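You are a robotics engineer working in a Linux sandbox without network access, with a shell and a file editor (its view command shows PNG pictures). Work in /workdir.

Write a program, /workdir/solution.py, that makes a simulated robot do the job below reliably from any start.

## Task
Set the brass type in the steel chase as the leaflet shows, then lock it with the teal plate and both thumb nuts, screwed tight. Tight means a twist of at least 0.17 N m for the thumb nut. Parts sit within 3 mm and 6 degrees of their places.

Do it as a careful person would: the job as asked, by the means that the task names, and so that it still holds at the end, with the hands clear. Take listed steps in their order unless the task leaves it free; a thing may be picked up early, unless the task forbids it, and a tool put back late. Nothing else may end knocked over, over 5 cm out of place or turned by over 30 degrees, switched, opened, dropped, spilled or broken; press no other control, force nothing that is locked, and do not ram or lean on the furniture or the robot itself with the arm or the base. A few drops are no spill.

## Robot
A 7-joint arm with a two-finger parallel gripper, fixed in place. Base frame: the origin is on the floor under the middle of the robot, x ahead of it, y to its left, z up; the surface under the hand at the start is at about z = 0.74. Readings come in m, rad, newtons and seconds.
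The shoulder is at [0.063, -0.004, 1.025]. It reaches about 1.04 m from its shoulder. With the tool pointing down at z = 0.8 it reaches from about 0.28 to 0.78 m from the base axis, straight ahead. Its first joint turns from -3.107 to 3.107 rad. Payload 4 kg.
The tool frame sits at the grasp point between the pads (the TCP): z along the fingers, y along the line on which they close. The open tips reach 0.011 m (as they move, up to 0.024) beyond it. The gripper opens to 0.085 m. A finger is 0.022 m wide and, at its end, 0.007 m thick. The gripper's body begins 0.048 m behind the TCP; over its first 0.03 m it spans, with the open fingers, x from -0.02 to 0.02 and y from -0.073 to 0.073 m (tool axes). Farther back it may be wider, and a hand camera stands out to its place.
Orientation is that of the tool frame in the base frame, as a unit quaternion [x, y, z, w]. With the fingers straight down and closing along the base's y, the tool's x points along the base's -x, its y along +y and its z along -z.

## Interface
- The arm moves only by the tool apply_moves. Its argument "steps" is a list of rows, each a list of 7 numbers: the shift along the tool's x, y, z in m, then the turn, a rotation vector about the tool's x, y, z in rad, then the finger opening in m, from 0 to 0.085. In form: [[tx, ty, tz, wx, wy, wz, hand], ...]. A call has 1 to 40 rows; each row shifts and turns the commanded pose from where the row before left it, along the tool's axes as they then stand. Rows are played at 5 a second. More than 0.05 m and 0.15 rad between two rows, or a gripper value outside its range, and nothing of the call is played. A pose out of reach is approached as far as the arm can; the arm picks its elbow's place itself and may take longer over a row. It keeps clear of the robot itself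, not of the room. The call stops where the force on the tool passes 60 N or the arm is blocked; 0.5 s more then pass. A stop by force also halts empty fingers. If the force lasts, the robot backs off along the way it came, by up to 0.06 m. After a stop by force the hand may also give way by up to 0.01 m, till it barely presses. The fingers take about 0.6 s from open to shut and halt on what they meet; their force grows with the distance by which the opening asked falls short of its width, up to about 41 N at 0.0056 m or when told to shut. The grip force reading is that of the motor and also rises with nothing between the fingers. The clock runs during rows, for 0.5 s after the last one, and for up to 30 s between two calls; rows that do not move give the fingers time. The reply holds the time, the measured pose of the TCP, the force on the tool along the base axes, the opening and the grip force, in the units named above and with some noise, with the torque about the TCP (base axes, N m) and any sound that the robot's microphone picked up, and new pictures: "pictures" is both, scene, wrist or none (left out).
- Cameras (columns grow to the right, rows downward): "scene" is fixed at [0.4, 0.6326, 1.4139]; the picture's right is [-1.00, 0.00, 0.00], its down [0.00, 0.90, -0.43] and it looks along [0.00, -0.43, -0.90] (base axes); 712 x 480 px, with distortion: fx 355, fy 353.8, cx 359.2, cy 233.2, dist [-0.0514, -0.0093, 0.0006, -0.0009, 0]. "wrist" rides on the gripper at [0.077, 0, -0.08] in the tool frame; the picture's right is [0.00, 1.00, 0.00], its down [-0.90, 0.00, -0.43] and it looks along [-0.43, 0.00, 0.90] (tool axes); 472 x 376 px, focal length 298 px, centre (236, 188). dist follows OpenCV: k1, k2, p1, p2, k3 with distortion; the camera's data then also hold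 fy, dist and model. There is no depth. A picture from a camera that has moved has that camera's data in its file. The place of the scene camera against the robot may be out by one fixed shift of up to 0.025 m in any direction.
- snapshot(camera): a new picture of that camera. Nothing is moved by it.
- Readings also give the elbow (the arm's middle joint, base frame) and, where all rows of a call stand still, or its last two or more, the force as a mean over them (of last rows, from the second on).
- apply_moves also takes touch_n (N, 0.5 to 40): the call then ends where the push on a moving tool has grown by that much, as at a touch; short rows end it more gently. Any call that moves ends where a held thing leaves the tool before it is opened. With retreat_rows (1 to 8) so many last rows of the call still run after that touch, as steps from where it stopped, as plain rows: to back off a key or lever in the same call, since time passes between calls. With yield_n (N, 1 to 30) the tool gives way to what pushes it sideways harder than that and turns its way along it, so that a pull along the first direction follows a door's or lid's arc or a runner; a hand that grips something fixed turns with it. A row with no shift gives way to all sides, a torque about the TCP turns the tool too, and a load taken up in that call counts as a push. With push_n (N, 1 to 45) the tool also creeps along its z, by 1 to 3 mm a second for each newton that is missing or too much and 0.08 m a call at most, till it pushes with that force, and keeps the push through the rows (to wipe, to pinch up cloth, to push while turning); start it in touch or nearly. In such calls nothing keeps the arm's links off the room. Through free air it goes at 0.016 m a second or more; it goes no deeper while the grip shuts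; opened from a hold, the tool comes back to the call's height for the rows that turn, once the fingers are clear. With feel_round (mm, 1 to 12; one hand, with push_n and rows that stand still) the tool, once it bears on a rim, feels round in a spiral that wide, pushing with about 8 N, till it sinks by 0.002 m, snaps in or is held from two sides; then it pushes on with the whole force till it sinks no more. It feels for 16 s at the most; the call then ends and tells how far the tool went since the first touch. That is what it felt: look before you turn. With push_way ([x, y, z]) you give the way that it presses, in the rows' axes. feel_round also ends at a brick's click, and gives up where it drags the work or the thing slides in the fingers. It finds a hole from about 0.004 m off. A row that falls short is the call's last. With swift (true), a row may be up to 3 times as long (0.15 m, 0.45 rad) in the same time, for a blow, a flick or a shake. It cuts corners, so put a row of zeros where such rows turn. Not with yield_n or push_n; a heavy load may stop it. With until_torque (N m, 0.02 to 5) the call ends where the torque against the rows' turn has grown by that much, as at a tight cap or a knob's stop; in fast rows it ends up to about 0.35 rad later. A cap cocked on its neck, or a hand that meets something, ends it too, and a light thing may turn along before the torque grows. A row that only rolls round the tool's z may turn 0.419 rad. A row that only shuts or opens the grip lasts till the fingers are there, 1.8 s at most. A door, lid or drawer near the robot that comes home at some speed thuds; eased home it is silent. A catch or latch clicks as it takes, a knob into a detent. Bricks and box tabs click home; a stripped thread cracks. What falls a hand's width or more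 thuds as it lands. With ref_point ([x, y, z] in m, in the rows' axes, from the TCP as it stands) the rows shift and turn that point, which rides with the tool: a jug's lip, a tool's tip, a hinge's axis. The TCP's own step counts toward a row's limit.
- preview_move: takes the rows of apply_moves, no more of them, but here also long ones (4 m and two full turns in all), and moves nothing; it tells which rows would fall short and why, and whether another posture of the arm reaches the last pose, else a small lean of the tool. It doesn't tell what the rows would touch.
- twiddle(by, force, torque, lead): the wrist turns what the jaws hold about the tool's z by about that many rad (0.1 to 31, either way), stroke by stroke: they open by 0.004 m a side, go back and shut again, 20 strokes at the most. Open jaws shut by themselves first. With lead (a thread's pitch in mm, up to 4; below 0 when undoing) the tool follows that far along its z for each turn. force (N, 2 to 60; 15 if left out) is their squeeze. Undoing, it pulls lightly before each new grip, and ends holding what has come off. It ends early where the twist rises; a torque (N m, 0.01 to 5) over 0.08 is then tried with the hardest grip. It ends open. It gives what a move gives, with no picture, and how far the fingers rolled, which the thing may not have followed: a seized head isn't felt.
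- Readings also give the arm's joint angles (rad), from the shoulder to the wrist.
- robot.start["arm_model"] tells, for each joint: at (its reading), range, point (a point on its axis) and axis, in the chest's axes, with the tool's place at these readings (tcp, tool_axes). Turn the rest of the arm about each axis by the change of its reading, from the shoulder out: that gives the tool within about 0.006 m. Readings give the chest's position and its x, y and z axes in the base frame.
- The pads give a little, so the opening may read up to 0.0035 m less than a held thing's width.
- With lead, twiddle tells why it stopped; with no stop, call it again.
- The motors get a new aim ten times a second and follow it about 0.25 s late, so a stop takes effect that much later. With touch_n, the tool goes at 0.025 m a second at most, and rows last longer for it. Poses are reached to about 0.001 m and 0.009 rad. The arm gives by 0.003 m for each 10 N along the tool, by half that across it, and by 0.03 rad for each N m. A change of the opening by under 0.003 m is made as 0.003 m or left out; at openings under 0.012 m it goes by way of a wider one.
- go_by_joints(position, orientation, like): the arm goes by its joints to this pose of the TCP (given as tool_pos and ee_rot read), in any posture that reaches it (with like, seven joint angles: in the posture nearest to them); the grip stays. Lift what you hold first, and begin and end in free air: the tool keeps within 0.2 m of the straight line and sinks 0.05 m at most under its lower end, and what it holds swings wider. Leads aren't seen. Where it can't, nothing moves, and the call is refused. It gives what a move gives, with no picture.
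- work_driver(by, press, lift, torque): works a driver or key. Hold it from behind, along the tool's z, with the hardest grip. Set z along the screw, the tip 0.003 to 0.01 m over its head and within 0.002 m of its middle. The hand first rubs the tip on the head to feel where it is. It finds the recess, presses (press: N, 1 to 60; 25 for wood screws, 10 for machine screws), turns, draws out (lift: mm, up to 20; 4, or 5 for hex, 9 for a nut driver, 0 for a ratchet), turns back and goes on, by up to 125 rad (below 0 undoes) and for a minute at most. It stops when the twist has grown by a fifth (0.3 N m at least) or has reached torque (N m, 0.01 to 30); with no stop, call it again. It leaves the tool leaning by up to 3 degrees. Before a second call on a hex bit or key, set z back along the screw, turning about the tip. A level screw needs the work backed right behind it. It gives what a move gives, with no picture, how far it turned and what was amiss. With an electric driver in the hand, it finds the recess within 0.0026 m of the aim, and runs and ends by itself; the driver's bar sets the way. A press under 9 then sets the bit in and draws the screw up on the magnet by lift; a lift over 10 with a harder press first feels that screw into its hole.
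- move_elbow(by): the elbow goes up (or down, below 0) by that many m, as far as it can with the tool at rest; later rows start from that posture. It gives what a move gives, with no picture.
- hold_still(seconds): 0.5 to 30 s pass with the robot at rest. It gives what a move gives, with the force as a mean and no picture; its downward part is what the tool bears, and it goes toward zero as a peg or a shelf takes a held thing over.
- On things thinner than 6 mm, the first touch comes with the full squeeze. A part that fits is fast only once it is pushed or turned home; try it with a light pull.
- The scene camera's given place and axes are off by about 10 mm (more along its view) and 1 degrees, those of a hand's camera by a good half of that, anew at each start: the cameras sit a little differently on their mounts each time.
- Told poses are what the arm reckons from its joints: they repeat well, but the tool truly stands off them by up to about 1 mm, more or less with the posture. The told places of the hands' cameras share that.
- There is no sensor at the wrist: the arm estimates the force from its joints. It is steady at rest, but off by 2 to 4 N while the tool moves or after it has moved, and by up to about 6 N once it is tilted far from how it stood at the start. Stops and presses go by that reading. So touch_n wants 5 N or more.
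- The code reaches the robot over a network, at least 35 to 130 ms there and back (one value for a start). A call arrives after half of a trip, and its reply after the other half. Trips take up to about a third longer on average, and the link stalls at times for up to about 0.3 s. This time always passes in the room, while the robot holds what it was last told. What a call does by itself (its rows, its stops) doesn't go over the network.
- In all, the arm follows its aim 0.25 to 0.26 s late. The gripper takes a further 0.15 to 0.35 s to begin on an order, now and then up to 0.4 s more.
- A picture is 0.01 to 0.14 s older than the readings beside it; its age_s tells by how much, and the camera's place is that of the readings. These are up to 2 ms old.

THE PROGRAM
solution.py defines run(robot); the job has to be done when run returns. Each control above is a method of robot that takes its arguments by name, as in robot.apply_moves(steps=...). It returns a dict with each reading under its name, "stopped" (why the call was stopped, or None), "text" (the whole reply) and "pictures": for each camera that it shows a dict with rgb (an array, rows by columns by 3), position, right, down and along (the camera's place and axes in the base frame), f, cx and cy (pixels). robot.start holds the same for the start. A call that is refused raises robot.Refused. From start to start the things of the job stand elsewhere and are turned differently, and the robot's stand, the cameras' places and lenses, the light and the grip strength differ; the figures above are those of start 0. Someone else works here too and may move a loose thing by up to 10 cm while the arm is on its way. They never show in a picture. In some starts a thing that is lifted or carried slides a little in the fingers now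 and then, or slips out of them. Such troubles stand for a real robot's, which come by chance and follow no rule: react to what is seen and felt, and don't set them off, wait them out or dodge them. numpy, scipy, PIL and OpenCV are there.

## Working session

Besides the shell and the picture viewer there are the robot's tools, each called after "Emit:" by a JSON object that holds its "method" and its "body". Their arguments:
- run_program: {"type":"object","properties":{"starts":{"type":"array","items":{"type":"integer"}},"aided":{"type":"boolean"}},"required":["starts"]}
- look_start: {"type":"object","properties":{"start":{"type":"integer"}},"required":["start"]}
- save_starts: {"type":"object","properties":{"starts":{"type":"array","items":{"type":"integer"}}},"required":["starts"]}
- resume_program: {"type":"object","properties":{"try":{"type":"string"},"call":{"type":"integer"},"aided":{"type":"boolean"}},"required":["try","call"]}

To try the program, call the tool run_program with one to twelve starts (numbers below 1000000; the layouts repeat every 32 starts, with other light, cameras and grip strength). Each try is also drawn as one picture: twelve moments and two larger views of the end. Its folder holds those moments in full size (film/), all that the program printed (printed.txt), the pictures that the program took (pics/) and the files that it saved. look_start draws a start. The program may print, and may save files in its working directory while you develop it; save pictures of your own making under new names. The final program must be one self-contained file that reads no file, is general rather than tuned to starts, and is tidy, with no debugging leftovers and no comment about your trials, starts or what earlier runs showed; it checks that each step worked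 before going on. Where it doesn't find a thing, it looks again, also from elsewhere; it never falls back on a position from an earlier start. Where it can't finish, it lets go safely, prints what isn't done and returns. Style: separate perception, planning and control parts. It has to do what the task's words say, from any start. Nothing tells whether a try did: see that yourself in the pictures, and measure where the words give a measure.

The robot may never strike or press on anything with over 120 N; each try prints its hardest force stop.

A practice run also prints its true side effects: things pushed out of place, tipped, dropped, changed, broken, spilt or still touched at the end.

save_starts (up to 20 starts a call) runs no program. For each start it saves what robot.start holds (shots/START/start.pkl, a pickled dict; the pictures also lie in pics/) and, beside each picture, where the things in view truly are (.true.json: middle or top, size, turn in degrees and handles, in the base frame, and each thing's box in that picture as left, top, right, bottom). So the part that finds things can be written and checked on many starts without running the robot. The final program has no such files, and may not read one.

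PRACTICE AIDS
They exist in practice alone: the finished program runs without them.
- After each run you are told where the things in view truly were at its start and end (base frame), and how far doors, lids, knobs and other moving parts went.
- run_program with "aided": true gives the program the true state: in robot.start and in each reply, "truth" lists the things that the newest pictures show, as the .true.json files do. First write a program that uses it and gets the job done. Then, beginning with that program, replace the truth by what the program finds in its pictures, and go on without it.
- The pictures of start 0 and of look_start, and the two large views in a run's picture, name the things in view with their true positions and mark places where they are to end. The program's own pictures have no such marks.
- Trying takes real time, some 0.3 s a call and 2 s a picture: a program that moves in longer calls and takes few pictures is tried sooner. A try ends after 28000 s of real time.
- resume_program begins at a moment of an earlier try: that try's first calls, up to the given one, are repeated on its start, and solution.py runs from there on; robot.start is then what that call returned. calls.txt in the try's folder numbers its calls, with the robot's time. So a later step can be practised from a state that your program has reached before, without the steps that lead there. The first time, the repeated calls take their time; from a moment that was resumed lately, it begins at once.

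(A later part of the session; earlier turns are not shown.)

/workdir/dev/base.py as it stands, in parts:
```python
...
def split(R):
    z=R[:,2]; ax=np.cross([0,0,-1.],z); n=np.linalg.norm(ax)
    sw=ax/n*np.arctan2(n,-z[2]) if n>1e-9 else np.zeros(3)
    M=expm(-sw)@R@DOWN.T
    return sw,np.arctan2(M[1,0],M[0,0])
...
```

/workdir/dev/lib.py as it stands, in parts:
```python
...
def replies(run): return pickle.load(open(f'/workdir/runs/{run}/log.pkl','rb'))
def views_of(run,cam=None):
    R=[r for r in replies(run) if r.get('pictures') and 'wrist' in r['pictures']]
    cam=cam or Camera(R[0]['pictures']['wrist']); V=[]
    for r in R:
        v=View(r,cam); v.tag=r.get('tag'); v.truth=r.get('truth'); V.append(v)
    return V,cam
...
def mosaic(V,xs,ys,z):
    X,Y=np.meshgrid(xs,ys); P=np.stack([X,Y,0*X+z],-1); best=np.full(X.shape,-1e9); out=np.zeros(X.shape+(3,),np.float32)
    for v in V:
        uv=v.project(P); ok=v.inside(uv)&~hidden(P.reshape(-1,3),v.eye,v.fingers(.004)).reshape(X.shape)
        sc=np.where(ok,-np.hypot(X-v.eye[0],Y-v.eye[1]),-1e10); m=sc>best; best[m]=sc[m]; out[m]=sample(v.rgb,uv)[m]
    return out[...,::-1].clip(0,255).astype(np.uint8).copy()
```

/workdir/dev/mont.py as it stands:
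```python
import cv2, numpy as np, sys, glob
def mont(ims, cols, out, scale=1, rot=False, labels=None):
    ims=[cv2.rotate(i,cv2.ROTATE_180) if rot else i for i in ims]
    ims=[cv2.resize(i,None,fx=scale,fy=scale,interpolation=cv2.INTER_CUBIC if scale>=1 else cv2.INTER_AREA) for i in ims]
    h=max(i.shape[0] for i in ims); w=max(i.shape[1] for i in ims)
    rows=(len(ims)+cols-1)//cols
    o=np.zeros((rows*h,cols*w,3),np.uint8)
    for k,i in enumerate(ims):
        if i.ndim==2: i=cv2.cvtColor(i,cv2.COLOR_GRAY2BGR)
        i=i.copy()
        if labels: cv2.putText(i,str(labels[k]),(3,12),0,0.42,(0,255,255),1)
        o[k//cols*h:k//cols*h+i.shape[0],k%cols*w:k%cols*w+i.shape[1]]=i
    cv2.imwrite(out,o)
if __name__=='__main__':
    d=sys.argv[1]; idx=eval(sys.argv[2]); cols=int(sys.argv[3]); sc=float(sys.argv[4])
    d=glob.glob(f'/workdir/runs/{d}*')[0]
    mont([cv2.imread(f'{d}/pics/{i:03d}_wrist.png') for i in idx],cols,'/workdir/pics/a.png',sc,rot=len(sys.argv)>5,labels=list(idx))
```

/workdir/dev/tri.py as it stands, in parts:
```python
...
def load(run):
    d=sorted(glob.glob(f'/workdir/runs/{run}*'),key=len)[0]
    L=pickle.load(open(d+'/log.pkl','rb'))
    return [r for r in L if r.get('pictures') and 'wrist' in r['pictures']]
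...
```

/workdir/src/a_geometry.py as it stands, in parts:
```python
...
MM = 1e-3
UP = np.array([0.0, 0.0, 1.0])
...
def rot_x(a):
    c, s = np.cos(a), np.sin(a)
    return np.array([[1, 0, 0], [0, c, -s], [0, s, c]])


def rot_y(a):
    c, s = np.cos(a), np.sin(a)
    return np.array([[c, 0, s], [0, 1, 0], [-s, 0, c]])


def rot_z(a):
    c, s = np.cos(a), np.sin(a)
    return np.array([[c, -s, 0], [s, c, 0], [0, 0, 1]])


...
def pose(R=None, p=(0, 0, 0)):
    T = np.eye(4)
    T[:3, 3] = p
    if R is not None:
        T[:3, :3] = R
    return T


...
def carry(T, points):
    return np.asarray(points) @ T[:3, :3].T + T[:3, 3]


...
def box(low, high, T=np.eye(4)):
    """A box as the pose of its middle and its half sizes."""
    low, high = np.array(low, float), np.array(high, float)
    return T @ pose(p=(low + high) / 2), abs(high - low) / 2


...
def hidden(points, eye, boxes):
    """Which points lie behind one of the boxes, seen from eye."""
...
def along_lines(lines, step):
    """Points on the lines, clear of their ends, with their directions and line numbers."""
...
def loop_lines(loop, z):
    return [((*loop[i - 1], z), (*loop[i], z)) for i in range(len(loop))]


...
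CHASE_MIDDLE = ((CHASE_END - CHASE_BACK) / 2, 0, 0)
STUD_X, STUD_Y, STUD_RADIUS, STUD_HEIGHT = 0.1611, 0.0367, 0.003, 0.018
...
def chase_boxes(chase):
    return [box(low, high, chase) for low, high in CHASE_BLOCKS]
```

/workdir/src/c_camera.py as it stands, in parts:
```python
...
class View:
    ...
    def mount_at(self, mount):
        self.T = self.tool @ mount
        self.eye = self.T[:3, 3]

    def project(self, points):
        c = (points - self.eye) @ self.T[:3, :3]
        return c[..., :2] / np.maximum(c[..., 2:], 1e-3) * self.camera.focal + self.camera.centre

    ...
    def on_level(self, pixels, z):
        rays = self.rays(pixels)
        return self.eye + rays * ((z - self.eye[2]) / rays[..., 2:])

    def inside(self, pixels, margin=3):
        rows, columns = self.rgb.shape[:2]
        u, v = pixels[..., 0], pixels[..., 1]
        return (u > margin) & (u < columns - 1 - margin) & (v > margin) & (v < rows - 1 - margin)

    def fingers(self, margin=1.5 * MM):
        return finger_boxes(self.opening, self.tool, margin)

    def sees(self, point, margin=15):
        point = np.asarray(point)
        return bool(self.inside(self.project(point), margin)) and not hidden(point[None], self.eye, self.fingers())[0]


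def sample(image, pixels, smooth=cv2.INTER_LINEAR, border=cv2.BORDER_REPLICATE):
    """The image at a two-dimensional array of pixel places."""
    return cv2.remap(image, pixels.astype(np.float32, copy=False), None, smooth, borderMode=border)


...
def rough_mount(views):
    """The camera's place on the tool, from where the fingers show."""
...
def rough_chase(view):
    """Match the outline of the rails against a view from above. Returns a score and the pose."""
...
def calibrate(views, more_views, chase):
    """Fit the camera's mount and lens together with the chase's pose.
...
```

Emit:
{"method": "run_program", "body": {"starts": [0,1,9,11,15,17,18,27,45,62], "aided": true}}

```text
start 0: the program ran to its end; ended at 105 s after 70 calls; force stops 0; side effects: none; picture: runs/009_start0/film.png
truly, at the start (base frame, m): spacer block middle [0.61, -0.138, 0.756], turned 127.0 degrees; letter k die middle [0.731, 0.323, 0.752], turned -156.0 degrees; letter n die middle [0.676, 0.302, 0.758], turned -81.0 degrees; letter a die middle [0.544, 0.407, 0.758], turned -93.0 degrees; letter h die middle [0.566, 0.257, 0.758], turned -95.0 degrees; letter t die middle [0.565, 0.187, 0.748], turned -78.0 degrees; spacer block middle [0.566, -0.064, 0.75], turned -147.0 degrees; spacer block middle [0.526, -0.038, 0.75], turned 3.0 degrees; heart die middle [0.66, 0.351, 0.758], turned -96.0 degrees; letter u die middle [0.486, 0.368, 0.75], turned 92.0 degrees; letter o die middle [0.567, 0.466, 0.752], turned -22.0 degrees; letter y die middle [0.602, 0.295, 0.758], turned -83.0 degrees; leaf die middle [0.61, 0.468, 0.752], turned 34.0 degrees; spacer block middle [0.619, -0.078, 0.756], turned -52.0 degrees; border die middle [0.535,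 -0.169, 0.758], turned -94.0 degrees; star die middle [0.626, 0.198, 0.755], turned -50.0 degrees
truly, at the end (base frame, m): spacer block middle [0.61, -0.138, 0.756], turned 127.0 degrees; letter k die middle [0.731, 0.323, 0.752], turned -156.0 degrees; letter n die middle [0.676, 0.302, 0.758], turned -81.0 degrees; letter a die middle [0.544, 0.407, 0.758], turned -93.0 degrees; letter h die middle [0.566, 0.257, 0.758], turned -95.0 degrees; letter t die middle [0.565, 0.187, 0.748], turned -78.0 degrees; spacer block middle [0.566, -0.064, 0.75], turned -147.0 degrees; spacer block middle [0.526, -0.038, 0.75], turned 3.0 degrees; heart die middle [0.66, 0.351, 0.758], turned -96.0 degrees; letter u die middle [0.486, 0.368, 0.75], turned 92.0 degrees; letter o die middle [0.567, 0.466, 0.752], turned -22.0 degrees; letter y die middle [0.602, 0.295, 0.758], turned -83.0 degrees; leaf die middle [0.61, 0.468, 0.752], turned 34.0 degrees; spacer block middle [0.619, -0.078, 0.756], turned -52.0 degrees; border die middle [0.535, -0.169, 0.758], turned -94.0 degrees; star die middle [0.626, 0.198, 0.755], turned -50.0 degrees
0.25 0.9 [1.  1.1 1.  3.8 4.9 6.3]

start 1: the program ran to its end; ended at 110 s after 72 calls; force stops 0; side effects: none; picture: runs/009_start1/film.png
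truly, at the start (base frame, m): spacer block middle [0.581, -0.136, 0.756], turned 157.0 degrees; letter k die middle [0.68, 0.314, 0.758], turned -14.0 degrees; letter n die middle [0.681, 0.355, 0.758], turned -137.0 degrees; letter a die middle [0.702, 0.459, 0.75], turned 7.0 degrees; letter h die middle [0.706, 0.184, 0.75], turned -11.0 degrees; letter t die middle [0.672, 0.215, 0.758], turned 47.0 degrees; spacer block middle [0.678, -0.052, 0.75], turned 100.0 degrees; spacer block middle [0.642, -0.078, 0.756], turned 76.0 degrees; heart die middle [0.754, 0.333, 0.754], turned -101.0 degrees; letter u die middle [0.567, 0.424, 0.758], turned -47.0 degrees; letter o die middle [0.658, 0.402, 0.758], turned -157.0 degrees; letter y die middle [0.641, 0.313, 0.758], turned 133.0 degrees; leaf die middle [0.625, 0.468, 0.752], turned 149.0 degrees; spacer block middle [0.574, -0.036, 0.75], turned 169.0 degrees; border die middle [0.678, -0.115, 0.758], turned -92.0 degrees; star die middle [0.592, 0.242, 0.758], turned 84.0 degrees
truly, at the end (base frame, m): spacer block middle [0.581, -0.136, 0.756], turned 157.0 degrees; letter k die middle [0.68, 0.314, 0.758], turned -14.0 degrees; letter n die middle [0.681, 0.355, 0.758], turned -137.0 degrees; letter a die middle [0.702, 0.459, 0.75], turned 7.0 degrees; letter h die middle [0.706, 0.184, 0.75], turned -11.0 degrees; letter t die middle [0.672, 0.215, 0.758], turned 47.0 degrees; spacer block middle [0.678, -0.052, 0.75], turned 100.0 degrees; spacer block middle [0.642, -0.078, 0.756], turned 76.0 degrees; heart die middle [0.754, 0.333, 0.754], turned -101.0 degrees; letter u die middle [0.567, 0.424, 0.758], turned -47.0 degrees; letter o die middle [0.658, 0.402, 0.758], turned -157.0 degrees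; letter y die middle [0.641, 0.313, 0.758], turned 133.0 degrees; leaf die middle [0.625, 0.468, 0.752], turned 149.0 degrees; spacer block middle [0.574, -0.036, 0.75], turned 169.0 degrees; border die middle [0.678, -0.115, 0.758], turned -92.0 degrees; star die middle [0.592, 0.242, 0.758], turned 84.0 degrees
0.26 0.91 [1.1 1.2 1.2 6.8 4.5 8.4]

start 9: the program ran to its end; ended at 104 s after 71 calls; force stops 0; side effects: none; picture: runs/009_start9/film.png
truly, at the start (base frame, m): spacer block middle [0.614, -0.228, 0.756], turned -86.0 degrees; letter k die middle [0.738, 0.197, 0.752], turned -86.0 degrees; letter n die middle [0.637, 0.252, 0.758], turned 74.0 degrees; letter a die middle [0.641, 0.353, 0.755], turned -55.0 degrees; letter h die middle [0.56, 0.192, 0.758], turned 30.0 degrees; letter t die middle [0.565, 0.096, 0.75], turned -6.0 degrees; spacer block middle [0.518, -0.228, 0.756], turned 36.0 degrees; spacer block middle [0.588, -0.286, 0.756], turned -178.0 degrees; heart die middle [0.713, 0.2, 0.748], turned -161.0 degrees; letter u die middle [0.537, 0.314, 0.758], turned -151.0 degrees; letter o die middle [0.666, 0.309, 0.758], turned -90.0 degrees; letter y die middle [0.72, 0.265, 0.749], turned -133.0 degrees; leaf die middle [0.586, 0.313, 0.758], turned -159.0 degrees; spacer block middle [0.515, -0.189, 0.756], turned -92.0 degrees; border die middle [0.543, -0.293, 0.758], turned -121.0 degrees; star die middle [0.513, 0.15, 0.758], turned -23.0 degrees
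truly, at the end (base frame, m): spacer block middle [0.614, -0.228, 0.756], turned -86.0 degrees; letter k die middle [0.738, 0.197, 0.752], turned -86.0 degrees; letter n die middle [0.637, 0.252, 0.758], turned 74.0 degrees; letter a die middle [0.641, 0.353, 0.755], turned -55.0 degrees; letter h die middle [0.56, 0.192, 0.758], turned 30.0 degrees; letter t die middle [0.565, 0.096, 0.75], turned -6.0 degrees; spacer block middle [0.518, -0.228, 0.756], turned 36.0 degrees; spacer block middle [0.588, -0.286, 0.756], turned -178.0 degrees; heart die middle [0.713, 0.2, 0.748], turned -161.0 degrees; letter u die middle [0.537, 0.314, 0.758], turned -151.0 degrees; letter o die middle [0.666, 0.309, 0.758], turned -90.0 degrees; letter y die middle [0.72, 0.265, 0.749], turned -133.0 degrees; leaf die middle [0.586, 0.313, 0.758], turned -159.0 degrees; spacer block middle [0.515, -0.189, 0.756], turned -92.0 degrees; border die middle [0.543, -0.293, 0.758], turned -121.0 degrees; star die middle [0.513, 0.15, 0.758], turned -23.0 degrees
0.26 0.9 [0.7 1.5 0.8 7.5 5.7 8.3]

start 11: the program ran to its end; ended at 108 s after 72 calls; force stops 0; side effects: none; picture: runs/009_start11/film.png
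truly, at the start (base frame, m): spacer block middle [0.536, -0.208, 0.756], turned -93.0 degrees; letter k die middle [0.666, 0.29, 0.752], turned -57.0 degrees; letter n die middle [0.552, 0.301, 0.758], turned -94.0 degrees; letter a die middle [0.53, 0.359, 0.758], turned -179.0 degrees; letter h die middle [0.507, 0.235, 0.758], turned -97.0 degrees; letter t die middle [0.586, 0.173, 0.758], turned -131.0 degrees; spacer block middle [0.475, -0.116, 0.753], turned 173.0 degrees; spacer block middle [0.484, -0.153, 0.756], turned 48.0 degrees; heart die middle [0.655, 0.25, 0.752], turned -91.0 degrees; letter u die middle [0.448, 0.376, 0.752], turned -66.0 degrees; letter o die middle [0.602, 0.404, 0.754], turned 128.0 degrees; letter y die middle [0.61, 0.305, 0.758], turned 143.0 degrees; leaf die middle [0.549, 0.402, 0.752], turned 43.0 degrees; spacer block middle [0.485, -0.226, 0.756], turned -36.0 degrees; border die middle [0.537, -0.121, 0.757], turned -147.0 degrees; star die middle [0.51, 0.139, 0.749], turned -104.0 degrees
truly, at the end (base frame, m): spacer block middle [0.536, -0.208, 0.756], turned -93.0 degrees; letter k die middle [0.666, 0.29, 0.752], turned -57.0 degrees; letter n die middle [0.552, 0.301, 0.758], turned -94.0 degrees; letter a die middle [0.53, 0.359, 0.758], turned -179.0 degrees; letter h die middle [0.507, 0.235, 0.758], turned -97.0 degrees; letter t die middle [0.586, 0.173, 0.758], turned -131.0 degrees; spacer block middle [0.475, -0.116, 0.753], turned 173.0 degrees; spacer block middle [0.484, -0.153, 0.756], turned 48.0 degrees; heart die middle [0.655, 0.25, 0.752], turned -91.0 degrees; letter u die middle [0.448, 0.376, 0.752], turned -66.0 degrees; letter o die middle [0.602, 0.404, 0.754], turned 128.0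 degrees; letter y die middle [0.61, 0.305, 0.758], turned 143.0 degrees; leaf die middle [0.549, 0.402, 0.752], turned 43.0 degrees; spacer block middle [0.485, -0.226, 0.756], turned -36.0 degrees; border die middle [0.537, -0.121, 0.757], turned -147.0 degrees; star die middle [0.51, 0.139, 0.749], turned -104.0 degrees
0.23 0.87 [0.8 0.8 1.4 6.4 7.4 4.9]

start 15: the program ran to its end; ended at 101 s after 72 calls; force stops 0; side effects: none; picture: runs/009_start15/film.png
truly, at the start (base frame, m): spacer block middle [0.548, -0.186, 0.756], turned 178.0 degrees; letter k die middle [0.664, 0.356, 0.758], turned 36.0 degrees; letter n die middle [0.816, 0.363, 0.752], turned 72.0 degrees; letter a die middle [0.544, 0.407, 0.758], turned -93.0 degrees; letter h die middle [0.537, 0.196, 0.755], turned -138.0 degrees; letter t die middle [0.66, 0.239, 0.758], turned -87.0 degrees; spacer block middle [0.577, -0.062, 0.75], turned 156.0 degrees; spacer block middle [0.522, -0.142, 0.756], turned -84.0 degrees; heart die middle [0.728, 0.323, 0.752], turned 151.0 degrees; letter u die middle [0.499, 0.219, 0.752], turned 4.0 degrees; letter o die middle [0.66, 0.407, 0.758], turned -86.0 degrees; letter y die middle [0.612, 0.361, 0.758], turned -110.0 degrees; leaf die middle [0.599, 0.432, 0.758], turned 136.0 degrees; spacer block middle [0.66, -0.055, 0.75], turned -128.0 degrees; border die middle [0.644, -0.184, 0.758], turned -52.0 degrees; star die middle [0.62, 0.252, 0.758], turned -153.0 degrees
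truly, at the end (base frame, m): spacer block middle [0.548, -0.186, 0.756], turned 178.0 degrees; letter k die middle [0.664, 0.356, 0.758], turned 36.0 degrees; letter n die middle [0.816, 0.363, 0.752], turned 72.0 degrees; letter a die middle [0.544, 0.407, 0.758], turned -93.0 degrees; letter h die middle [0.537, 0.196, 0.755], turned -138.0 degrees; letter t die middle [0.66, 0.239, 0.758], turned -87.0 degrees; spacer block middle [0.577, -0.062, 0.75], turned 156.0 degrees; spacer block middle [0.522, -0.142, 0.756], turned -84.0 degrees; heart die middle [0.728, 0.323, 0.752], turned 151.0 degrees; letter u die middle [0.499, 0.219, 0.752], turned 4.0 degrees; letter o die middle [0.66, 0.407, 0.758], turned -86.0 degrees; letter y die middle [0.612, 0.361, 0.758], turned -110.0 degrees; leaf die middle [0.599, 0.432, 0.758], turned 136.0 degrees; spacer block middle [0.66, -0.055, 0.75], turned -128.0 degrees; border die middle [0.644, -0.184, 0.758], turned -52.0 degrees; star die middle [0.62, 0.252, 0.758], turned -153.0 degrees
0.25 0.88 [1.  1.9 0.8 5.  6.8 6.4]

start 17: the program ran to its end; ended at 104 s after 72 calls; force stops 0; side effects: none; picture: runs/009_start17/film.png
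truly, at the start (base frame, m): spacer block middle [0.55, -0.152, 0.75], turned 37.0 degrees; letter k die middle [0.661, 0.19, 0.752], turned 5.0 degrees; letter n die middle [0.654, 0.233, 0.754], turned -16.0 degrees; letter a die middle [0.614, 0.353, 0.754], turned 140.0 degrees; letter h die middle [0.514, 0.153, 0.758], turned 146.0 degrees; letter t die middle [0.584, 0.113, 0.758], turned 125.0 degrees; spacer block middle [0.475, -0.281, 0.756], turned -111.0 degrees; spacer block middle [0.544, -0.221, 0.756], turned -68.0 degrees; heart die middle [0.61, 0.251, 0.758], turned -96.0 degrees; letter u die middle [0.446, 0.239, 0.754], turned 29.0 degrees; letter o die middle [0.521, 0.365, 0.752], turned -35.0 degrees; letter y die middle [0.552, 0.195, 0.758], turned -83.0 degrees; leaf die middle [0.514, 0.297, 0.758], turned -47.0 degrees; spacer block middle [0.489, -0.164, 0.75], turned -51.0 degrees; border die middle [0.603, -0.169, 0.756], turned 31.0 degrees; star die middle [0.497, 0.083, 0.75], turned 14.0 degrees
truly, at the end (base frame, m): spacer block middle [0.475, -0.281, 0.756], turned -111.0 degrees; letter u die middle [0.446, 0.239, 0.754], turned 29.0 degrees; spacer block middle [0.489, -0.164, 0.75], turned -51.0 degrees; locking plate middle [0.582, -0.309, 0.751], turned -88.0 degrees; thumb nut middle [0.564, -0.382, 0.752], turned 29.0 degrees; lock-up board middle [0.552, -0.297, 0.743], turned -90.0 degrees
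0.26 0.9 [1.3 1.5 0.7 5.6 4.9 5.4]

start 18: the program ran to its end; ended at 112 s after 73 calls; force stops 0; side effects: none; picture: runs/009_start18/film.png
truly, at the start (base frame, m): spacer block middle [0.425, -0.28, 0.756], turned -157.0 degrees; letter k die middle [0.578, 0.226, 0.758], turned -82.0 degrees; letter n die middle [0.502, 0.251, 0.758], turned -94.0 degrees; letter a die middle [0.523, 0.361, 0.752], turned -179.0 degrees; letter h die middle [0.473, 0.147, 0.758], turned -57.0 degrees; letter t die middle [0.417, 0.09, 0.752], turned -46.0 degrees; spacer block middle [0.508, -0.151, 0.75], turned -77.0 degrees; spacer block middle [0.508, -0.201, 0.756], turned -138.0 degrees; heart die middle [0.622, 0.24, 0.752], turned -103.0 degrees; letter u die middle [0.386, 0.155, 0.75], turned 91.0 degrees; letter o die middle [0.567, 0.297, 0.758], turned -48.0 degrees; letter y die middle [0.502, 0.195, 0.758], turned -83.0 degrees; leaf die middle [0.451, 0.352, 0.752], turned -26.0 degrees; spacer block middle [0.435, -0.193, 0.756], turned 11.0 degrees; border die middle [0.495, -0.293, 0.758], turned -15.0 degrees; star die middle [0.516, 0.152, 0.758], turned -175.0 degrees
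truly, at the end (base frame, m): spacer block middle [0.425, -0.28, 0.756], turned -157.0 degrees; letter k die middle [0.578, 0.226, 0.758], turned -82.0 degrees; letter n die middle [0.502, 0.251, 0.758], turned -94.0 degrees; letter a die middle [0.523, 0.361, 0.752], turned -179.0 degrees; letter h die middle [0.473, 0.147, 0.758], turned -57.0 degrees; letter t die middle [0.417, 0.09, 0.752], turned -46.0 degrees; spacer block middle [0.508, -0.151, 0.75], turned -77.0 degrees; spacer block middle [0.508, -0.201, 0.756], turned -138.0 degrees; heart die middle [0.622, 0.24, 0.752], turned -103.0 degrees; letter u die middle [0.386, 0.155, 0.75], turned 91.0 degrees; letter o die middle [0.567, 0.297, 0.758], turned -48.0 degrees; letter y die middle [0.502, 0.195, 0.758], turned -83.0 degrees; leaf die middle [0.451, 0.352, 0.752], turned -26.0 degrees; spacer block middle [0.435, -0.193, 0.756], turned 11.0 degrees; border die middle [0.495, -0.293, 0.758], turned -15.0 degrees; star die middle [0.516, 0.152, 0.758], turned -175.0 degrees
0.31 0.94 [0.8 1.5 1.1 6.3 8.1 6.8]

start 27: the program ran to its end; ended at 102 s after 70 calls; force stops 0; side effects: none; picture: runs/009_start27/film.png
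truly, at the start (base frame, m): spacer block middle [0.508, 0.04, 0.75], turned 170.0 degrees; letter k die middle [0.61, 0.395, 0.758], turned 0.0 degrees; letter n die middle [0.595, 0.437, 0.758], turned -32.0 degrees; letter a die middle [0.622, 0.559, 0.752], turned 113.0 degrees; letter h die middle [0.564, 0.383, 0.758], turned -127.0 degrees; letter t die middle [0.479, 0.404, 0.758], turned 89.0 degrees; spacer block middle [0.544, 0.019, 0.756], turned -99.0 degrees; spacer block middle [0.484, -0.066, 0.756], turned 74.0 degrees; heart die middle [0.687, 0.446, 0.752], turned 124.0 degrees; letter u die middle [0.449, 0.339, 0.755], turned 116.0 degrees; letter o die middle [0.569, 0.511, 0.758], turned -180.0 degrees; letter y die middle [0.683, 0.392, 0.752], turned 44.0 degrees; leaf die middle [0.501, 0.514, 0.758], turned -20.0 degrees; spacer block middle [0.499, -0.101, 0.756], turned -159.0 degrees; border die middle [0.589, 0.007, 0.758], turned -101.0 degrees; star die middle [0.558, 0.31, 0.758], turned 30.0 degrees
truly, at the end (base frame, m): spacer block middle [0.508, 0.04, 0.75], turned 170.0 degrees; letter k die middle [0.61, 0.395, 0.758], turned 0.0 degrees; letter n die middle [0.595, 0.437, 0.758], turned -32.0 degrees; letter a die middle [0.622, 0.559, 0.752], turned 113.0 degrees; letter h die middle [0.564, 0.383, 0.758], turned -127.0 degrees; letter t die middle [0.479, 0.404, 0.758], turned 89.0 degrees; spacer block middle [0.544, 0.019, 0.756], turned -99.0 degrees; spacer block middle [0.484, -0.066, 0.756], turned 74.0 degrees; heart die middle [0.687, 0.446, 0.752], turned 124.0 degrees; letter u die middle [0.449, 0.339, 0.755], turned 116.0 degrees; letter o die middle [0.569, 0.511, 0.758], turned -180.0 degrees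; letter y die middle [0.683, 0.392, 0.752], turned 44.0 degrees; leaf die middle [0.501, 0.514, 0.758], turned -20.0 degrees; spacer block middle [0.499, -0.101, 0.756], turned -159.0 degrees; border die middle [0.589, 0.007, 0.758], turned -101.0 degrees; star die middle [0.558, 0.31, 0.758], turned 30.0 degrees
0.26 0.9 [1.2 1.3 1.  6.4 9.7 6.3]

start 45: the program ran to its end; ended at 109 s after 71 calls; force stops 0; side effects: none; picture: runs/009_start45/film.png
truly, at the start (base frame, m): spacer block middle [0.554, -0.113, 0.75], turned -32.0 degrees; letter k die middle [0.719, 0.311, 0.749], turned 166.0 degrees; letter n die middle [0.717, 0.271, 0.75], turned 73.0 degrees; letter a die middle [0.561, 0.383, 0.758], turned -3.0 degrees; letter h die middle [0.52, 0.284, 0.758], turned 65.0 degrees; letter t die middle [0.573, 0.243, 0.758], turned -108.0 degrees; spacer block middle [0.594, -0.231, 0.756], turned -144.0 degrees; spacer block middle [0.665, -0.25, 0.756], turned 101.0 degrees; heart die middle [0.648, 0.279, 0.758], turned -67.0 degrees; letter u die middle [0.705, 0.159, 0.752], turned 178.0 degrees; letter o die middle [0.647, 0.345, 0.758], turned 38.0 degrees; letter y die middle [0.66, 0.239, 0.758], turned -46.0 degrees; leaf die middle [0.669, 0.415, 0.752], turned 69.0 degrees; spacer block middle [0.53, -0.195, 0.756], turned -100.0 degrees; border die middle [0.623, -0.101, 0.75], turned 0.0 degrees; star die middle [0.513, 0.117, 0.752], turned -45.0 degrees
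truly, at the end (base frame, m): spacer block middle [0.554, -0.113, 0.75], turned -32.0 degrees; letter k die middle [0.719, 0.311, 0.749], turned 166.0 degrees; letter n die middle [0.717, 0.271, 0.75], turned 73.0 degrees; letter a die middle [0.561, 0.383, 0.758], turned -3.0 degrees; letter h die middle [0.52, 0.284, 0.758], turned 65.0 degrees; letter t die middle [0.573, 0.243, 0.758], turned -108.0 degrees; spacer block middle [0.594, -0.231, 0.756], turned -144.0 degrees; spacer block middle [0.665, -0.25, 0.756], turned 101.0 degrees; heart die middle [0.648, 0.279, 0.758], turned -67.0 degrees; letter u die middle [0.705, 0.159, 0.752], turned 178.0 degrees; letter o die middle [0.647, 0.345, 0.758], turned 38.0 degrees; letter y die middle [0.66, 0.239, 0.758], turned -46.0 degrees; leaf die middle [0.669, 0.415, 0.752], turned 69.0 degrees; spacer block middle [0.53, -0.195, 0.756], turned -100.0 degrees; border die middle [0.623, -0.101, 0.75], turned 0.0 degrees; star die middle [0.513, 0.117, 0.752], turned -45.0 degrees
0.29 0.93 [1.5 1.3 1.3 7.2 8.1 8.2]

start 62: the program ran to its end; ended at 104 s after 71 calls; force stops 0; side effects: none; picture: runs/009_start62/film.png
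truly, at the start (base frame, m): spacer block middle [0.621, -0.248, 0.756], turned 179.0 degrees; letter k die middle [0.73, 0.197, 0.752], turned -49.0 degrees; letter n die middle [0.648, 0.243, 0.758], turned 179.0 degrees; letter a die middle [0.566, 0.335, 0.758], turned 111.0 degrees; letter h die middle [0.611, 0.136, 0.758], turned 40.0 degrees; letter t die middle [0.517, 0.209, 0.758], turned -54.0 degrees; spacer block middle [0.644, -0.16, 0.747], turned -89.0 degrees; spacer block middle [0.532, -0.208, 0.756], turned -113.0 degrees; heart die middle [0.704, 0.237, 0.754], turned -83.0 degrees; letter u die middle [0.499, 0.251, 0.755], turned 53.0 degrees; letter o die middle [0.66, 0.307, 0.758], turned -86.0 degrees; letter y die middle [0.602, 0.195, 0.758], turned -83.0 degrees; leaf die middle [0.674, 0.351, 0.754], turned 27.0 degrees; spacer block middle [0.514, -0.124, 0.75], turned 168.0 degrees; border die middle [0.596, -0.282, 0.758], turned -3.0 degrees; star die middle [0.652, 0.108, 0.758], turned 12.0 degrees
truly, at the end (base frame, m): spacer block middle [0.621, -0.248, 0.756], turned 179.0 degrees; letter k die middle [0.73, 0.197, 0.752], turned -49.0 degrees; letter n die middle [0.648, 0.243, 0.758], turned 179.0 degrees; letter a die middle [0.566, 0.335, 0.758], turned 111.0 degrees; letter h die middle [0.611, 0.136, 0.758], turned 40.0 degrees; letter t die middle [0.517, 0.209, 0.758], turned -54.0 degrees; spacer block middle [0.644, -0.16, 0.747], turned -89.0 degrees; spacer block middle [0.532, -0.208, 0.756], turned -113.0 degrees; heart die middle [0.704, 0.237, 0.754], turned -83.0 degrees; letter u die middle [0.499, 0.251, 0.755], turned 53.0 degrees; letter o die middle [0.66, 0.307, 0.758], turned -86.0 degrees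; letter y die middle [0.602, 0.195, 0.758], turned -83.0 degrees; leaf die middle [0.674, 0.351, 0.754], turned 27.0 degrees; spacer block middle [0.514, -0.124, 0.75], turned 168.0 degrees; border die middle [0.596, -0.282, 0.758], turned -3.0 degrees; star die middle [0.652, 0.108, 0.758], turned 12.0 degrees
0.3 0.92 [1.4 1.1 1.6 3.6 7.5 5.2]
```

```bash
cd /workdir/dev; cat > t2.py <<'E'
from lib import *
seen={}
D={}
for s in (0,1,9,11,15,17,18,27,45,62):
    tr={}
    for r in replies(f'009_start{s}'):
        for t in r.get('truth') or []:
            tr[(t['name'],tuple(t['centre']))]=t
            if t['name'] not in seen: seen[t['name']]=t
    V,cam=views_of(f'009_start{s}'); O=[v for v in V if v.tag in('over','tall')]; Cv=[v for v in V if v.tag=='chase']
    cam.mount=rough_mount(O[:3])
    for v in V: v.mount_at(cam.mount)
    C,share=calibrate(Cv,O,rough_chase(Cv[1])[1])
    D[s]=(cam.mount,cam.focal,C,list(tr.values()))
    print(s,C[:3,3]*1000,len(tr),[(t['name'][:7],t['centre'],t['tilt']) for t in tr.values() if 'plate' in t['name'] or 'nut' in t['name']])
pickle.dump(D,open('cal009.pkl','wb'))
for n,t in seen.items():
    if 'die' not in n: print({k:v for k,v in t.items() if k!='box'})
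E
python3 t2.py; cat >> lib.py <<'E'
def data009(s):
    M,f,C,tr=pickle.load(open('/workdir/dev/cal009.pkl','rb'))[s]; V,cam=views_of(f'009_start{s}'); cam.mount,cam.focal=M,f
    for v in V: v.mount_at(M)
    return V,cam,C,tr
S009=(0,1,9,11,15,17,18,27,45,62)
def short(n): return n.split()[1].upper() if n.startswith('letter') else {'locking plate':'plate','thumb nut':'nut'}.get(n,n.split()[0])
E
```

```text
0 [612.052 152.625 752.102] 16 []
1 [661.727 152.476 751.795] 16 []
9 [612.373  52.716 751.56 ] 16 []
11 [561.921 102.293 751.413] 16 []
15 [611.991 152.568 751.87 ] 16 []
17 [562.405  52.912 752.108] 16 []
18 [511.516  52.51  752.496] 16 []
27 [561.469 252.191 751.467] 16 []
45 [612.342 101.887 752.396] 16 []
62 [611.838  52.839 751.948] 16 []
{'name': 'spacer block', 'centre': [0.61, -0.138, 0.756], 'size': [0.014, 0.02, 0.02], 'yaw': 127.0, 'tilt': 0, 'foot_top_z': [0.746, 0.766]}
```

```bash
cd /workdir/dev; cat > t3.py <<'E'
from lib import *
ims=[]
for s,k in ((17,1),(17,8),(18,7),(45,1),(62,16),(11,11)):
    V,cam,C,tr=data009(s); S=[v for v in V if v.tag=='survey']
    ims.append(S[k].rgb[...,::-1].astype(np.uint8))
mont(ims,3,'/workdir/pics/a.png')
E
python3 t3.py
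```

```text
(no output)
```

View /workdir/pics/a.png

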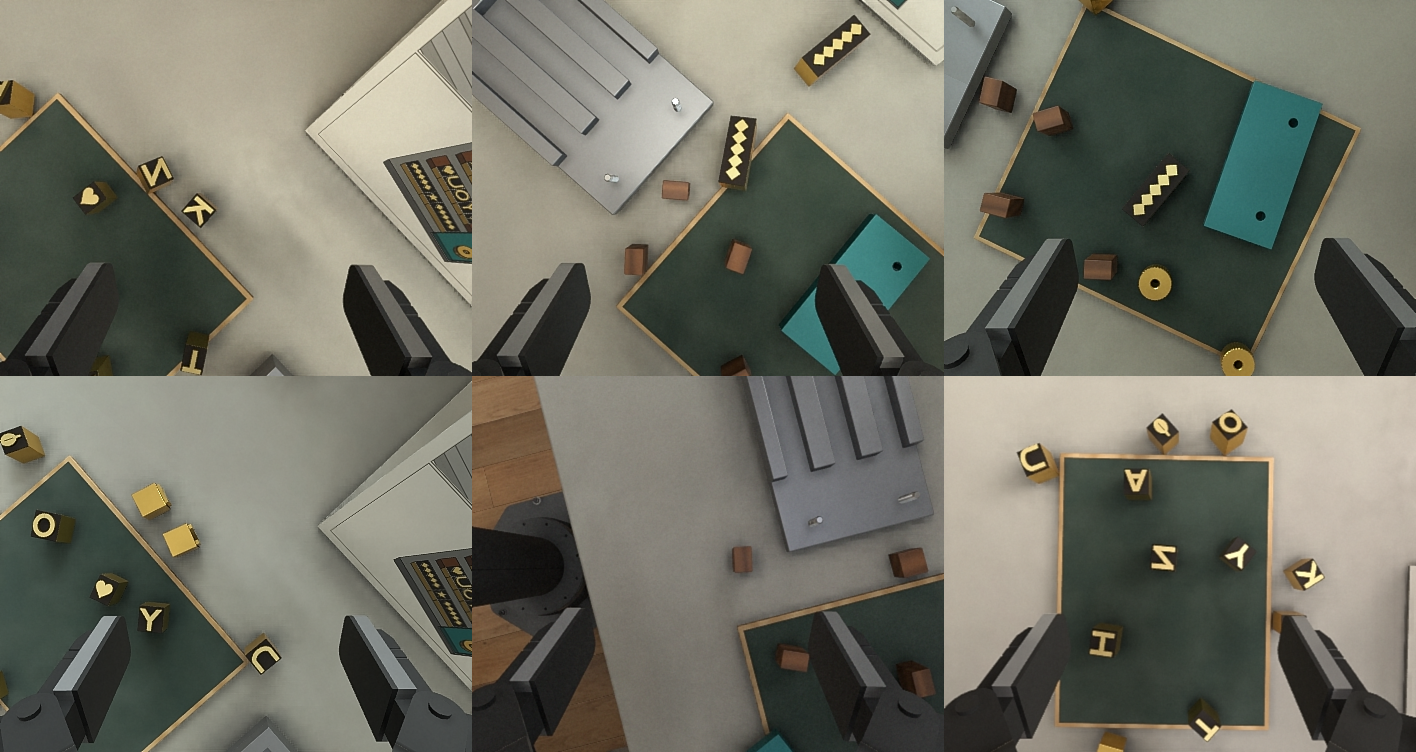

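```bash
cd /workdir/src; cat > b_shapes.py <<'E'


# =============================================================================
# Shapes: the parts (origin in the middle, x along the row, y glyph-up, z out of the face)
# =============================================================================

BRASS, BLACK, WOOD, TEAL, TABLE, MAT, RIM = range(7)
FACE = 4
DEPTH, DIE_HEIGHT, RELIEF = 0.020, 0.023, 0.003
MAT_HEIGHT = 0.006
PLATE_SIZE, HOLE_X, HOLE_RADIUS = (0.054, 0.116, 0.010), 0.011, 0.0035
NUT_RADIUS, NUT_HEIGHT, BORE_RADIUS = 0.012, 0.011, 0.003


def arc(x, y, a, b, start, end, n):
    return [(x + a * np.cos(t), y + b * np.sin(t)) for t in np.radians(np.linspace(start, end, n))]


def mirrored(half):
    return half + [(-x, y) for x, y in half[::-1] if x]


def half_turned(half):
    return half + [(-x, -y) for x, y in half]


# The width of each die and the outlines of its glyph as it looks from above, in millimetres.
GLYPHS = {
    "K": (18.3, [[(7.8, -8), (7.8, 8), (4.3, 8), (4.3, 1.3), (-3.5, 8), (-7.8, 8), (-1.2, 1.2), (-7.8, -8),
                  (-3.8, -8), (1.6, -0.8), (4.3, -3), (4.3, -8)]]),
    "N": (19.7, [half_turned([(8.4, -8), (8.4, 8), (5.4, 8), (-5.1, -2.6), (-5.1, 8)])]),
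    "A": (19.5, [mirrored([(3.5, -4.7), (4.7, -8), (8.3, -8), (2.1, 8)]), [(-2.1, -1.3), (0, 4.3), (2.1, -1.3)]]),
    "H": (20.3, [mirrored([(5.3, -1.7), (5.3, -8), (8.7, -8), (8.7, 8), (5.3, 8), (5.3, 1.7)])]),
    "T": (16.1, [mirrored([(1.7, -8), (1.7, 4.7), (6.7, 4.7), (6.7, 8)])]),
    "U": (21.5, [arc(0, -1, 9.2, 7, 180, 360, 11) + [(9.2, 8), (5.8, 8)] + arc(0, -1, 5.8, 3.6, 360, 180, 9)
                 + [(-5.8, 8), (-9.2, 8)]]),
    "O": (20.7, [arc(0, 0, 8.9, 8, 0, 340, 18), arc(0, 0, 5.5, 4.8, 340, 0, 18)]),
    "Y": (18.8, [mirrored([(1.6, -8), (1.6, -1), (8.3, 8), (4.2, 8), (0, 2.3)])]),
    "heart": (15.8, [mirrored([(0, -6.3), (1.9, -3.8)] + arc(3.1, 2.6, 3.25, 4.1, -35, 150, 7) + [(0, 4)])]),
    "leaf": (17.5, [[(0.85, -7.9)] + arc(0, 1.9, 4.55, 6.4, -79, 259, 14) + [(-0.85, -7.9)],
                    [(-0.35, -3), (0.35, -3), (0.35, 5.5), (-0.35, 5.5)]]),
    "star": (17.6, [[(r * np.cos(t), r * np.sin(t) - 0.6)
                     for r, t in zip((7.9, 3.3) * 5, np.radians(90 + 36 * np.arange(10)))]]),
    "border": (52.1, [half_turned([(23, 0), (17.9, 5.15), (13.4, 0.7), (8.9, 5.15), (4.5, 0.7), (0, 5.15),
                                   (-4.5, 0.7), (-8.9, 5.15), (-13.4, 0.7), (-17.9, 5.15)])]),
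}


def face_points(low, high, step):
    """Points spread over the faces of a box, with their normals and areas."""
    low, high = np.array(low), np.array(high)
    points, normals, areas = [], [], []
    for axis, side in itertools.product(range(3), (-1, 1)):
        counts = np.where(np.arange(3) == axis, 1, np.ceil((high - low) / step)).astype(int)
        cells = (np.indices(counts).reshape(3, -1).T + 0.5) / counts
        cells[:, axis] = side > 0
        points.append(low + cells * (high - low))
        normals += [side * np.eye(3)[axis]] * len(cells)
        areas += [np.prod(np.delete(high - low, axis)) / len(cells)] * len(cells)
    return np.vstack(points), np.array(normals), np.array(areas)


def box_lines(low, high):
    loop = [(low[0], low[1]), (high[0], low[1]), (high[0], high[1]), (low[0], high[1])]
    return loop_lines(loop, high[2]) + loop_lines(loop, low[2]) + [((*p, low[2]), (*p, high[2])) for p in loop]


def circle_lines(x, y, z, radius, n):
    radius /= np.cos(np.pi / n)
    return loop_lines(arc(x, y, radius, radius, 0, 360 - 360 / n, n), z)


class Kind:
    """The shape and look of one kind of part.

    turns are the rotations that leave it as it was; rests are the ways in which it can lie.
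    """

    def __init__(self, name, size, material, glyph=None, turns=(np.eye(3),), rests=(np.eye(3),)):
        self.name, self.size, self.material = name, np.array(size), material
        self.glyph, self.turns, self.rests = glyph, turns, rests
        self.half = self.size / 2
        self.body = (-self.half, self.half - RELIEF * UP * (glyph is not None))
        self.coarse_skin, self.fine_skin = [self.skin(max(self.size) ** 0.5 * k) for k in (0.036, 0.014)]
        self.edges = along_lines(self.lines(), 1.2 * MM)

    def skin(self, step):
        points, normals, areas = face_points(*self.body, step)
        materials = np.full(len(points), self.material)
        if self.glyph is not None:
            materials[normals[:, 2] > 0] = FACE
        return points, normals, areas, materials

    def lines(self):
        lines = box_lines(*self.body)
        for loop in self.glyph or []:
            lines += loop_lines(np.array(loop) * MM, self.half[2])
        return lines

    def blocks(self):
        return [self.body]


class Plate(Kind):
    def lines(self):
        return box_lines(*self.body) + [line for s in (-1, 1)
                                        for line in circle_lines(HOLE_X, s * STUD_Y, self.half[2], HOLE_RADIUS, 14)]


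class Nut(Kind):
    def skin(self, step):
        points, normals, areas = face_points(*self.body, step)
        radii = np.hypot(points[:, 0], points[:, 1])
        wall = normals[:, 2] == 0
        normals[wall, :2] = points[wall, :2] / radii[wall, None]
        points[wall, :2] = normals[wall, :2] * NUT_RADIUS
        areas[wall] *= np.pi / 4
        keep = wall | ((radii < NUT_RADIUS) & (radii > BORE_RADIUS))
        return points[keep], normals[keep], areas[keep], np.full(keep.sum(), self.material)

    def lines(self):
        return circle_lines(0, 0, self.half[2], NUT_RADIUS, 36) + circle_lines(0, 0, self.half[2], BORE_RADIUS, 14)

    def blocks(self):
        return []


def make_kinds():
    same, half_turn = np.eye(3), rot_z(np.pi)
    on_sides = (same, rot_x(np.pi / 2), rot_x(-np.pi / 2), rot_y(np.pi / 2), rot_y(-np.pi / 2))
    flips = (same, rot_x(np.pi), rot_y(np.pi), half_turn)
    kinds = [Kind(name, (width * MM, DEPTH, DIE_HEIGHT), BRASS, loops, rests=on_sides[:3 if name == "border" else 5])
             for name, (width, loops) in GLYPHS.items()]
    kinds += [Kind("spacer", (0.0137, DEPTH, DEPTH), WOOD, turns=[rot_x(a) @ f for a in (0, np.pi / 2) for f in flips],
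                   rests=(same, rot_y(np.pi / 2))),
              Plate("plate", PLATE_SIZE, TEAL, turns=flips[:2]),
              Nut("nut", (2 * NUT_RADIUS, 2 * NUT_RADIUS, NUT_HEIGHT), BRASS, turns=flips[:2])]
    kinds = {kind.name: kind for kind in kinds}
    for name in ("H", "N", "O", "border"):
        kinds[name].turns = (same, half_turn)
    return kinds


KINDS = make_kinds()

# The forme as the leaflet sets it: each row from the closed end of its channel on.
ROWS = (("spacer", "K", "N", "A", "H", "T", "spacer"),
        ("spacer", "heart", "U", "O", "Y", "leaf", "spacer"),
        ("border", "star", "border"))
E
cd ../dev; cat > col2.py <<'E'
from lib import *
def feats(rgb,tab):
    L=np.log(rgb+4)-np.log(tab+4); return np.stack([L[...,0]-L[...,1],L[...,1]-L[...,2],L[...,1]],-1)
S={k:[] for k in ('side','top','glyph','black','wood','table','mat','rim','steel','teal')}
rng=np.random.default_rng(0); out=[]
for s in S009:
    V,cam,C,tr=data009(s); c=carry(C,CHASE_MIDDLE); Sv=[v for v in V if v.tag in('survey','chase')]
    xs=c[0]+np.arange(-.22,.22,.001); ys=c[1]+np.arange(-.5,.5,.001)
    im=mosaic([v for v in Sv if v.tag=='survey'],xs,ys,.746)[...,::-1].astype(np.float32); ok=im.sum(2)>0
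    tab=np.median(im[ok&(im[...,1]>np.percentile(im[ok][:,1],35))],0); F=feats(im,tab)
    m=((F[...,0]<-.08)&(F[...,2]<-.45)&(F[...,0]>-.4)&ok).astype(np.uint8); m=cv2.morphologyEx(m,cv2.MORPH_OPEN,np.ones((5,5)))
    n,lab,st,_=cv2.connectedComponentsWithStats(m); rects=[cv2.minAreaRect(np.argwhere(lab==k)[:,::-1].astype(np.float32)) for k in 1+np.argsort(-st[1:,4])[:2]]
    print(s,tab,[np.round([r[0][0]-220,r[0][1]-500,*r[1],r[2]],1) for r in rects])
    parts=[]
    for t in tr:
        k=KINDS[short(t['name'])]; parts.append((k,pose(rot_z(np.radians(t['yaw'])),t['centre']),t['tilt']))
    boxes=[box(-k.half-.002,k.half+.002,T) if tl==0 else box([-.017]*3,[.017]*3,T) for k,T,tl in parts]
    for v in Sv:
        F=feats(v.rgb,tab)
        def take(name,P,cover):
            uv=v.project(P); ok=v.inside(uv)&~hidden(P,v.eye,cover+v.fingers(.004))
            if ok.any(): S[name].append(sample(F,uv[ok][None])[0])
        for i,(k,T,tl) in enumerate(parts):
            if not v.sees(T[:3,3]): continue
            others=boxes[:i]+boxes[i+1:]+chase_boxes(C)
            if tl==0:
                P,N,A=face_points(*k.body,.002); inner=(np.where(abs(N)>0,1,np.minimum(P-k.body[0],k.body[1]-P))>.002).all(1)
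                W=carry(T,P); d=v.eye-W; cos=((N@T[:3,:3].T)*d).sum(1)/np.linalg.norm(d,axis=1); vis=inner&(cos>.35)
                if k.name=='spacer': take('wood',W[vis],others)
                else:
                    take('side',W[vis&(N[:,2]==0)],others)
                    P=face_points(*k.body,.001)[0]; P=P[(P[:,2]>k.body[1][2]-1e-6)&(abs(P[:,:2])<k.half[:2]-.0015).all(1)]+[0,0,.002]; W=carry(T,P); uv=v.project(W)
                    if v.inside(uv).all() and not hidden(W,v.eye,v.fingers(.004)).any():
                        f=sample(F,uv[None])[0]; o=np.argsort(f[:,2]); S['black'].append(f[o[:len(o)//4]]); S['glyph'].append(f[o[-len(o)//4:]])
            elif tl==90 and k.name!='spacer':
                z=2*T[2,3]-.74; take('top',T[:3,3]*[1,1,0]+np.c_[rng.uniform(-.004,.004,(60,2)),np.full(60,z)],others)
        for r in rects:
            T=pose(rot_z(np.radians(r[2])),[xs[0]+r[0][0]*MM,ys[0]+r[0][1]*MM,.746]); h=np.array(r[1])*MM/2
            take('mat',carry(T,np.c_[rng.uniform(-1,1,(300,2))*(h-.004),np.zeros(300)]),boxes)
            take('rim',carry(T,along_lines(box_lines([*(-h-.002),0],[*(h+.002),0])[:4],.004)[0]),boxes)
        P=np.c_[c[:2]+rng.uniform(-1,1,(2000,2))*[.16,.5],np.full(2000,.74)]
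        mats=[box([-r[1][0]*MM/2-.006,-r[1][1]*MM/2-.006,-.01],[r[1][0]*MM/2+.006,r[1][1]*MM/2+.006,0],pose(rot_z(np.radians(r[2])),[xs[0]+r[0][0]*MM,ys[0]+r[0][1]*MM,.746])) for r in rects]
        take('table',P,boxes+mats+[box([-.012,-.06,-.02],[.18,.06,.01],C)])
        take('steel',carry(C,np.c_[rng.uniform([-.01,-.057],[.177,.057],(300,2)),np.zeros(300)]),boxes)
        t=(F[...,0]<-.5)&(v.on_level(np.indices(F.shape[:2])[::-1].transpose(1,2,0),.75)[...,0]<c[0]+.15); t=cv2.erode(t.astype(np.uint8),np.ones((3,3)))>0
        S['teal'].append(F[t][::20])
S={k:np.vstack(v) for k,v in S.items()}; pickle.dump(S,open('col2.pkl','wb'))
cols=dict(side=(0,160,200),top=(0,255,255),glyph=(150,255,255),black=(255,0,255),wood=(0,0,255),table=(200,200,200),mat=(0,200,0),rim=(255,100,0),steel=(255,200,150),teal=(200,200,0))
ims=[np.zeros((520,440,3),np.uint8) for _ in range(3)]
for k in ('table','steel','mat','teal','rim','side','glyph','top','wood','black'):
    f=S[k][rng.choice(len(S[k]),2500)]; u=((f[:,0]+1.2)*220).astype(int).clip(0,439); v=((f[:,1]+.5)*220).astype(int).clip(0,439); l=((1-f[:,2])*140).astype(int).clip(0,519)
    ims[0][519-v,u]=cols[k]; ims[1][l,u]=cols[k]; ims[2][l,v]=cols[k]
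    print(k,len(S[k]),np.percentile(S[k],[5,50,95],axis=0).T.round(2).tolist())
mont(ims,3,'/workdir/pics/a.png')
E
python3 col2.py
```

```text
0 [151. 131. 113.] [array([ -10.5, -265.5,  229. ,  199. ,   90. ]), array([-10. , 254.5, 219. , 170. ,  90. ])]
1 [159. 155. 143.] [array([  -9.5, -265.5,  199. ,  231. ,    0. ]), array([-10. , 254.5, 219. , 170. ,  90. ])]
9 [165. 155. 141.] [array([ -16.5, -258.4,  200.3,  229.9,    0.3]), array([ -9.4, 261.1, 220.1, 169.9,  86.3])]
11 [176. 168. 157.] [array([ -11.5, -264.5,  229. ,  199. ,   90. ]), array([-11., 255., 220., 170.,  90.])]
15 [151. 141. 131.] [array([ -10. , -265.5,  229. ,  198. ,   90. ]), array([-10.5, 255. , 169. , 218. ,   0. ])]
17 [165. 160. 142.] [array([ -10.5, -266. ,  230. ,  199. ,   90. ]), array([-10.5, 254.5, 219. , 169. ,  90. ])]
18 [160. 162. 147.] [array([  -9.5, -266. ,  199. ,  230. ,   -0. ]), array([-10. , 254.5, 219. , 170. ,  90. ])]
27 [150. 148. 139.] [array([ -10. , -264.5,  229. ,  198. ,   90. ]), array([-10. , 254.5, 219. , 170. ,  90. ])]
45 [151. 152. 140.] [array([ -10.5, -265.5,  229. ,  199. ,   90. ]), array([-10. , 254.5, 170. , 219. ,   0. ])]
62 [133. 129. 122.] [array([  -9.5, -265.5,  229. ,  199. ,   90. ]), array([-10.5, 254. , 169. , 218. ,   0. ])]
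table 60878 [[-0.02, -0.0, 0.03], [-0.02, 0.01, 0.04], [-0.41, -0.04, 0.2]]
steel 36971 [[-0.05, -0.03, 0.01], [-0.12, -0.08, -0.05], [-0.82, -0.19, 0.14]]
mat 26265 [[-0.24, -0.18, -0.12], [-0.01, 0.05, 0.08], [-1.12, -0.81, -0.5]]
teal 16993 [[-0.8, -0.7, -0.57], [-0.1, -0.07, -0.05], [-0.65, -0.31, -0.04]]
rim 19299 [[-0.09, 0.12, 0.18], [0.04, 0.21, 0.29], [-0.97, -0.18, 0.14]]
side 13399 [[0.04, 0.11, 0.26], [0.45, 0.65, 0.81], [-1.39, -1.0, -0.35]]
glyph 22196 [[-0.03, 0.06, 0.09], [0.15, 0.27, 0.34], [0.08, 0.31, 0.49]]
top 4786 [[-0.01, 0.17, 0.23], [0.35, 0.58, 0.64], [-0.35, 0.13, 0.4]]
wood 15502 [[0.25, 0.32, 0.4], [0.13, 0.24, 0.41], [-1.7, -0.85, -0.46]]
black 22196 [[0.03, 0.09, 0.24], [-0.01, 0.14, 0.95], [-1.75, -1.38, -1.07]]
```

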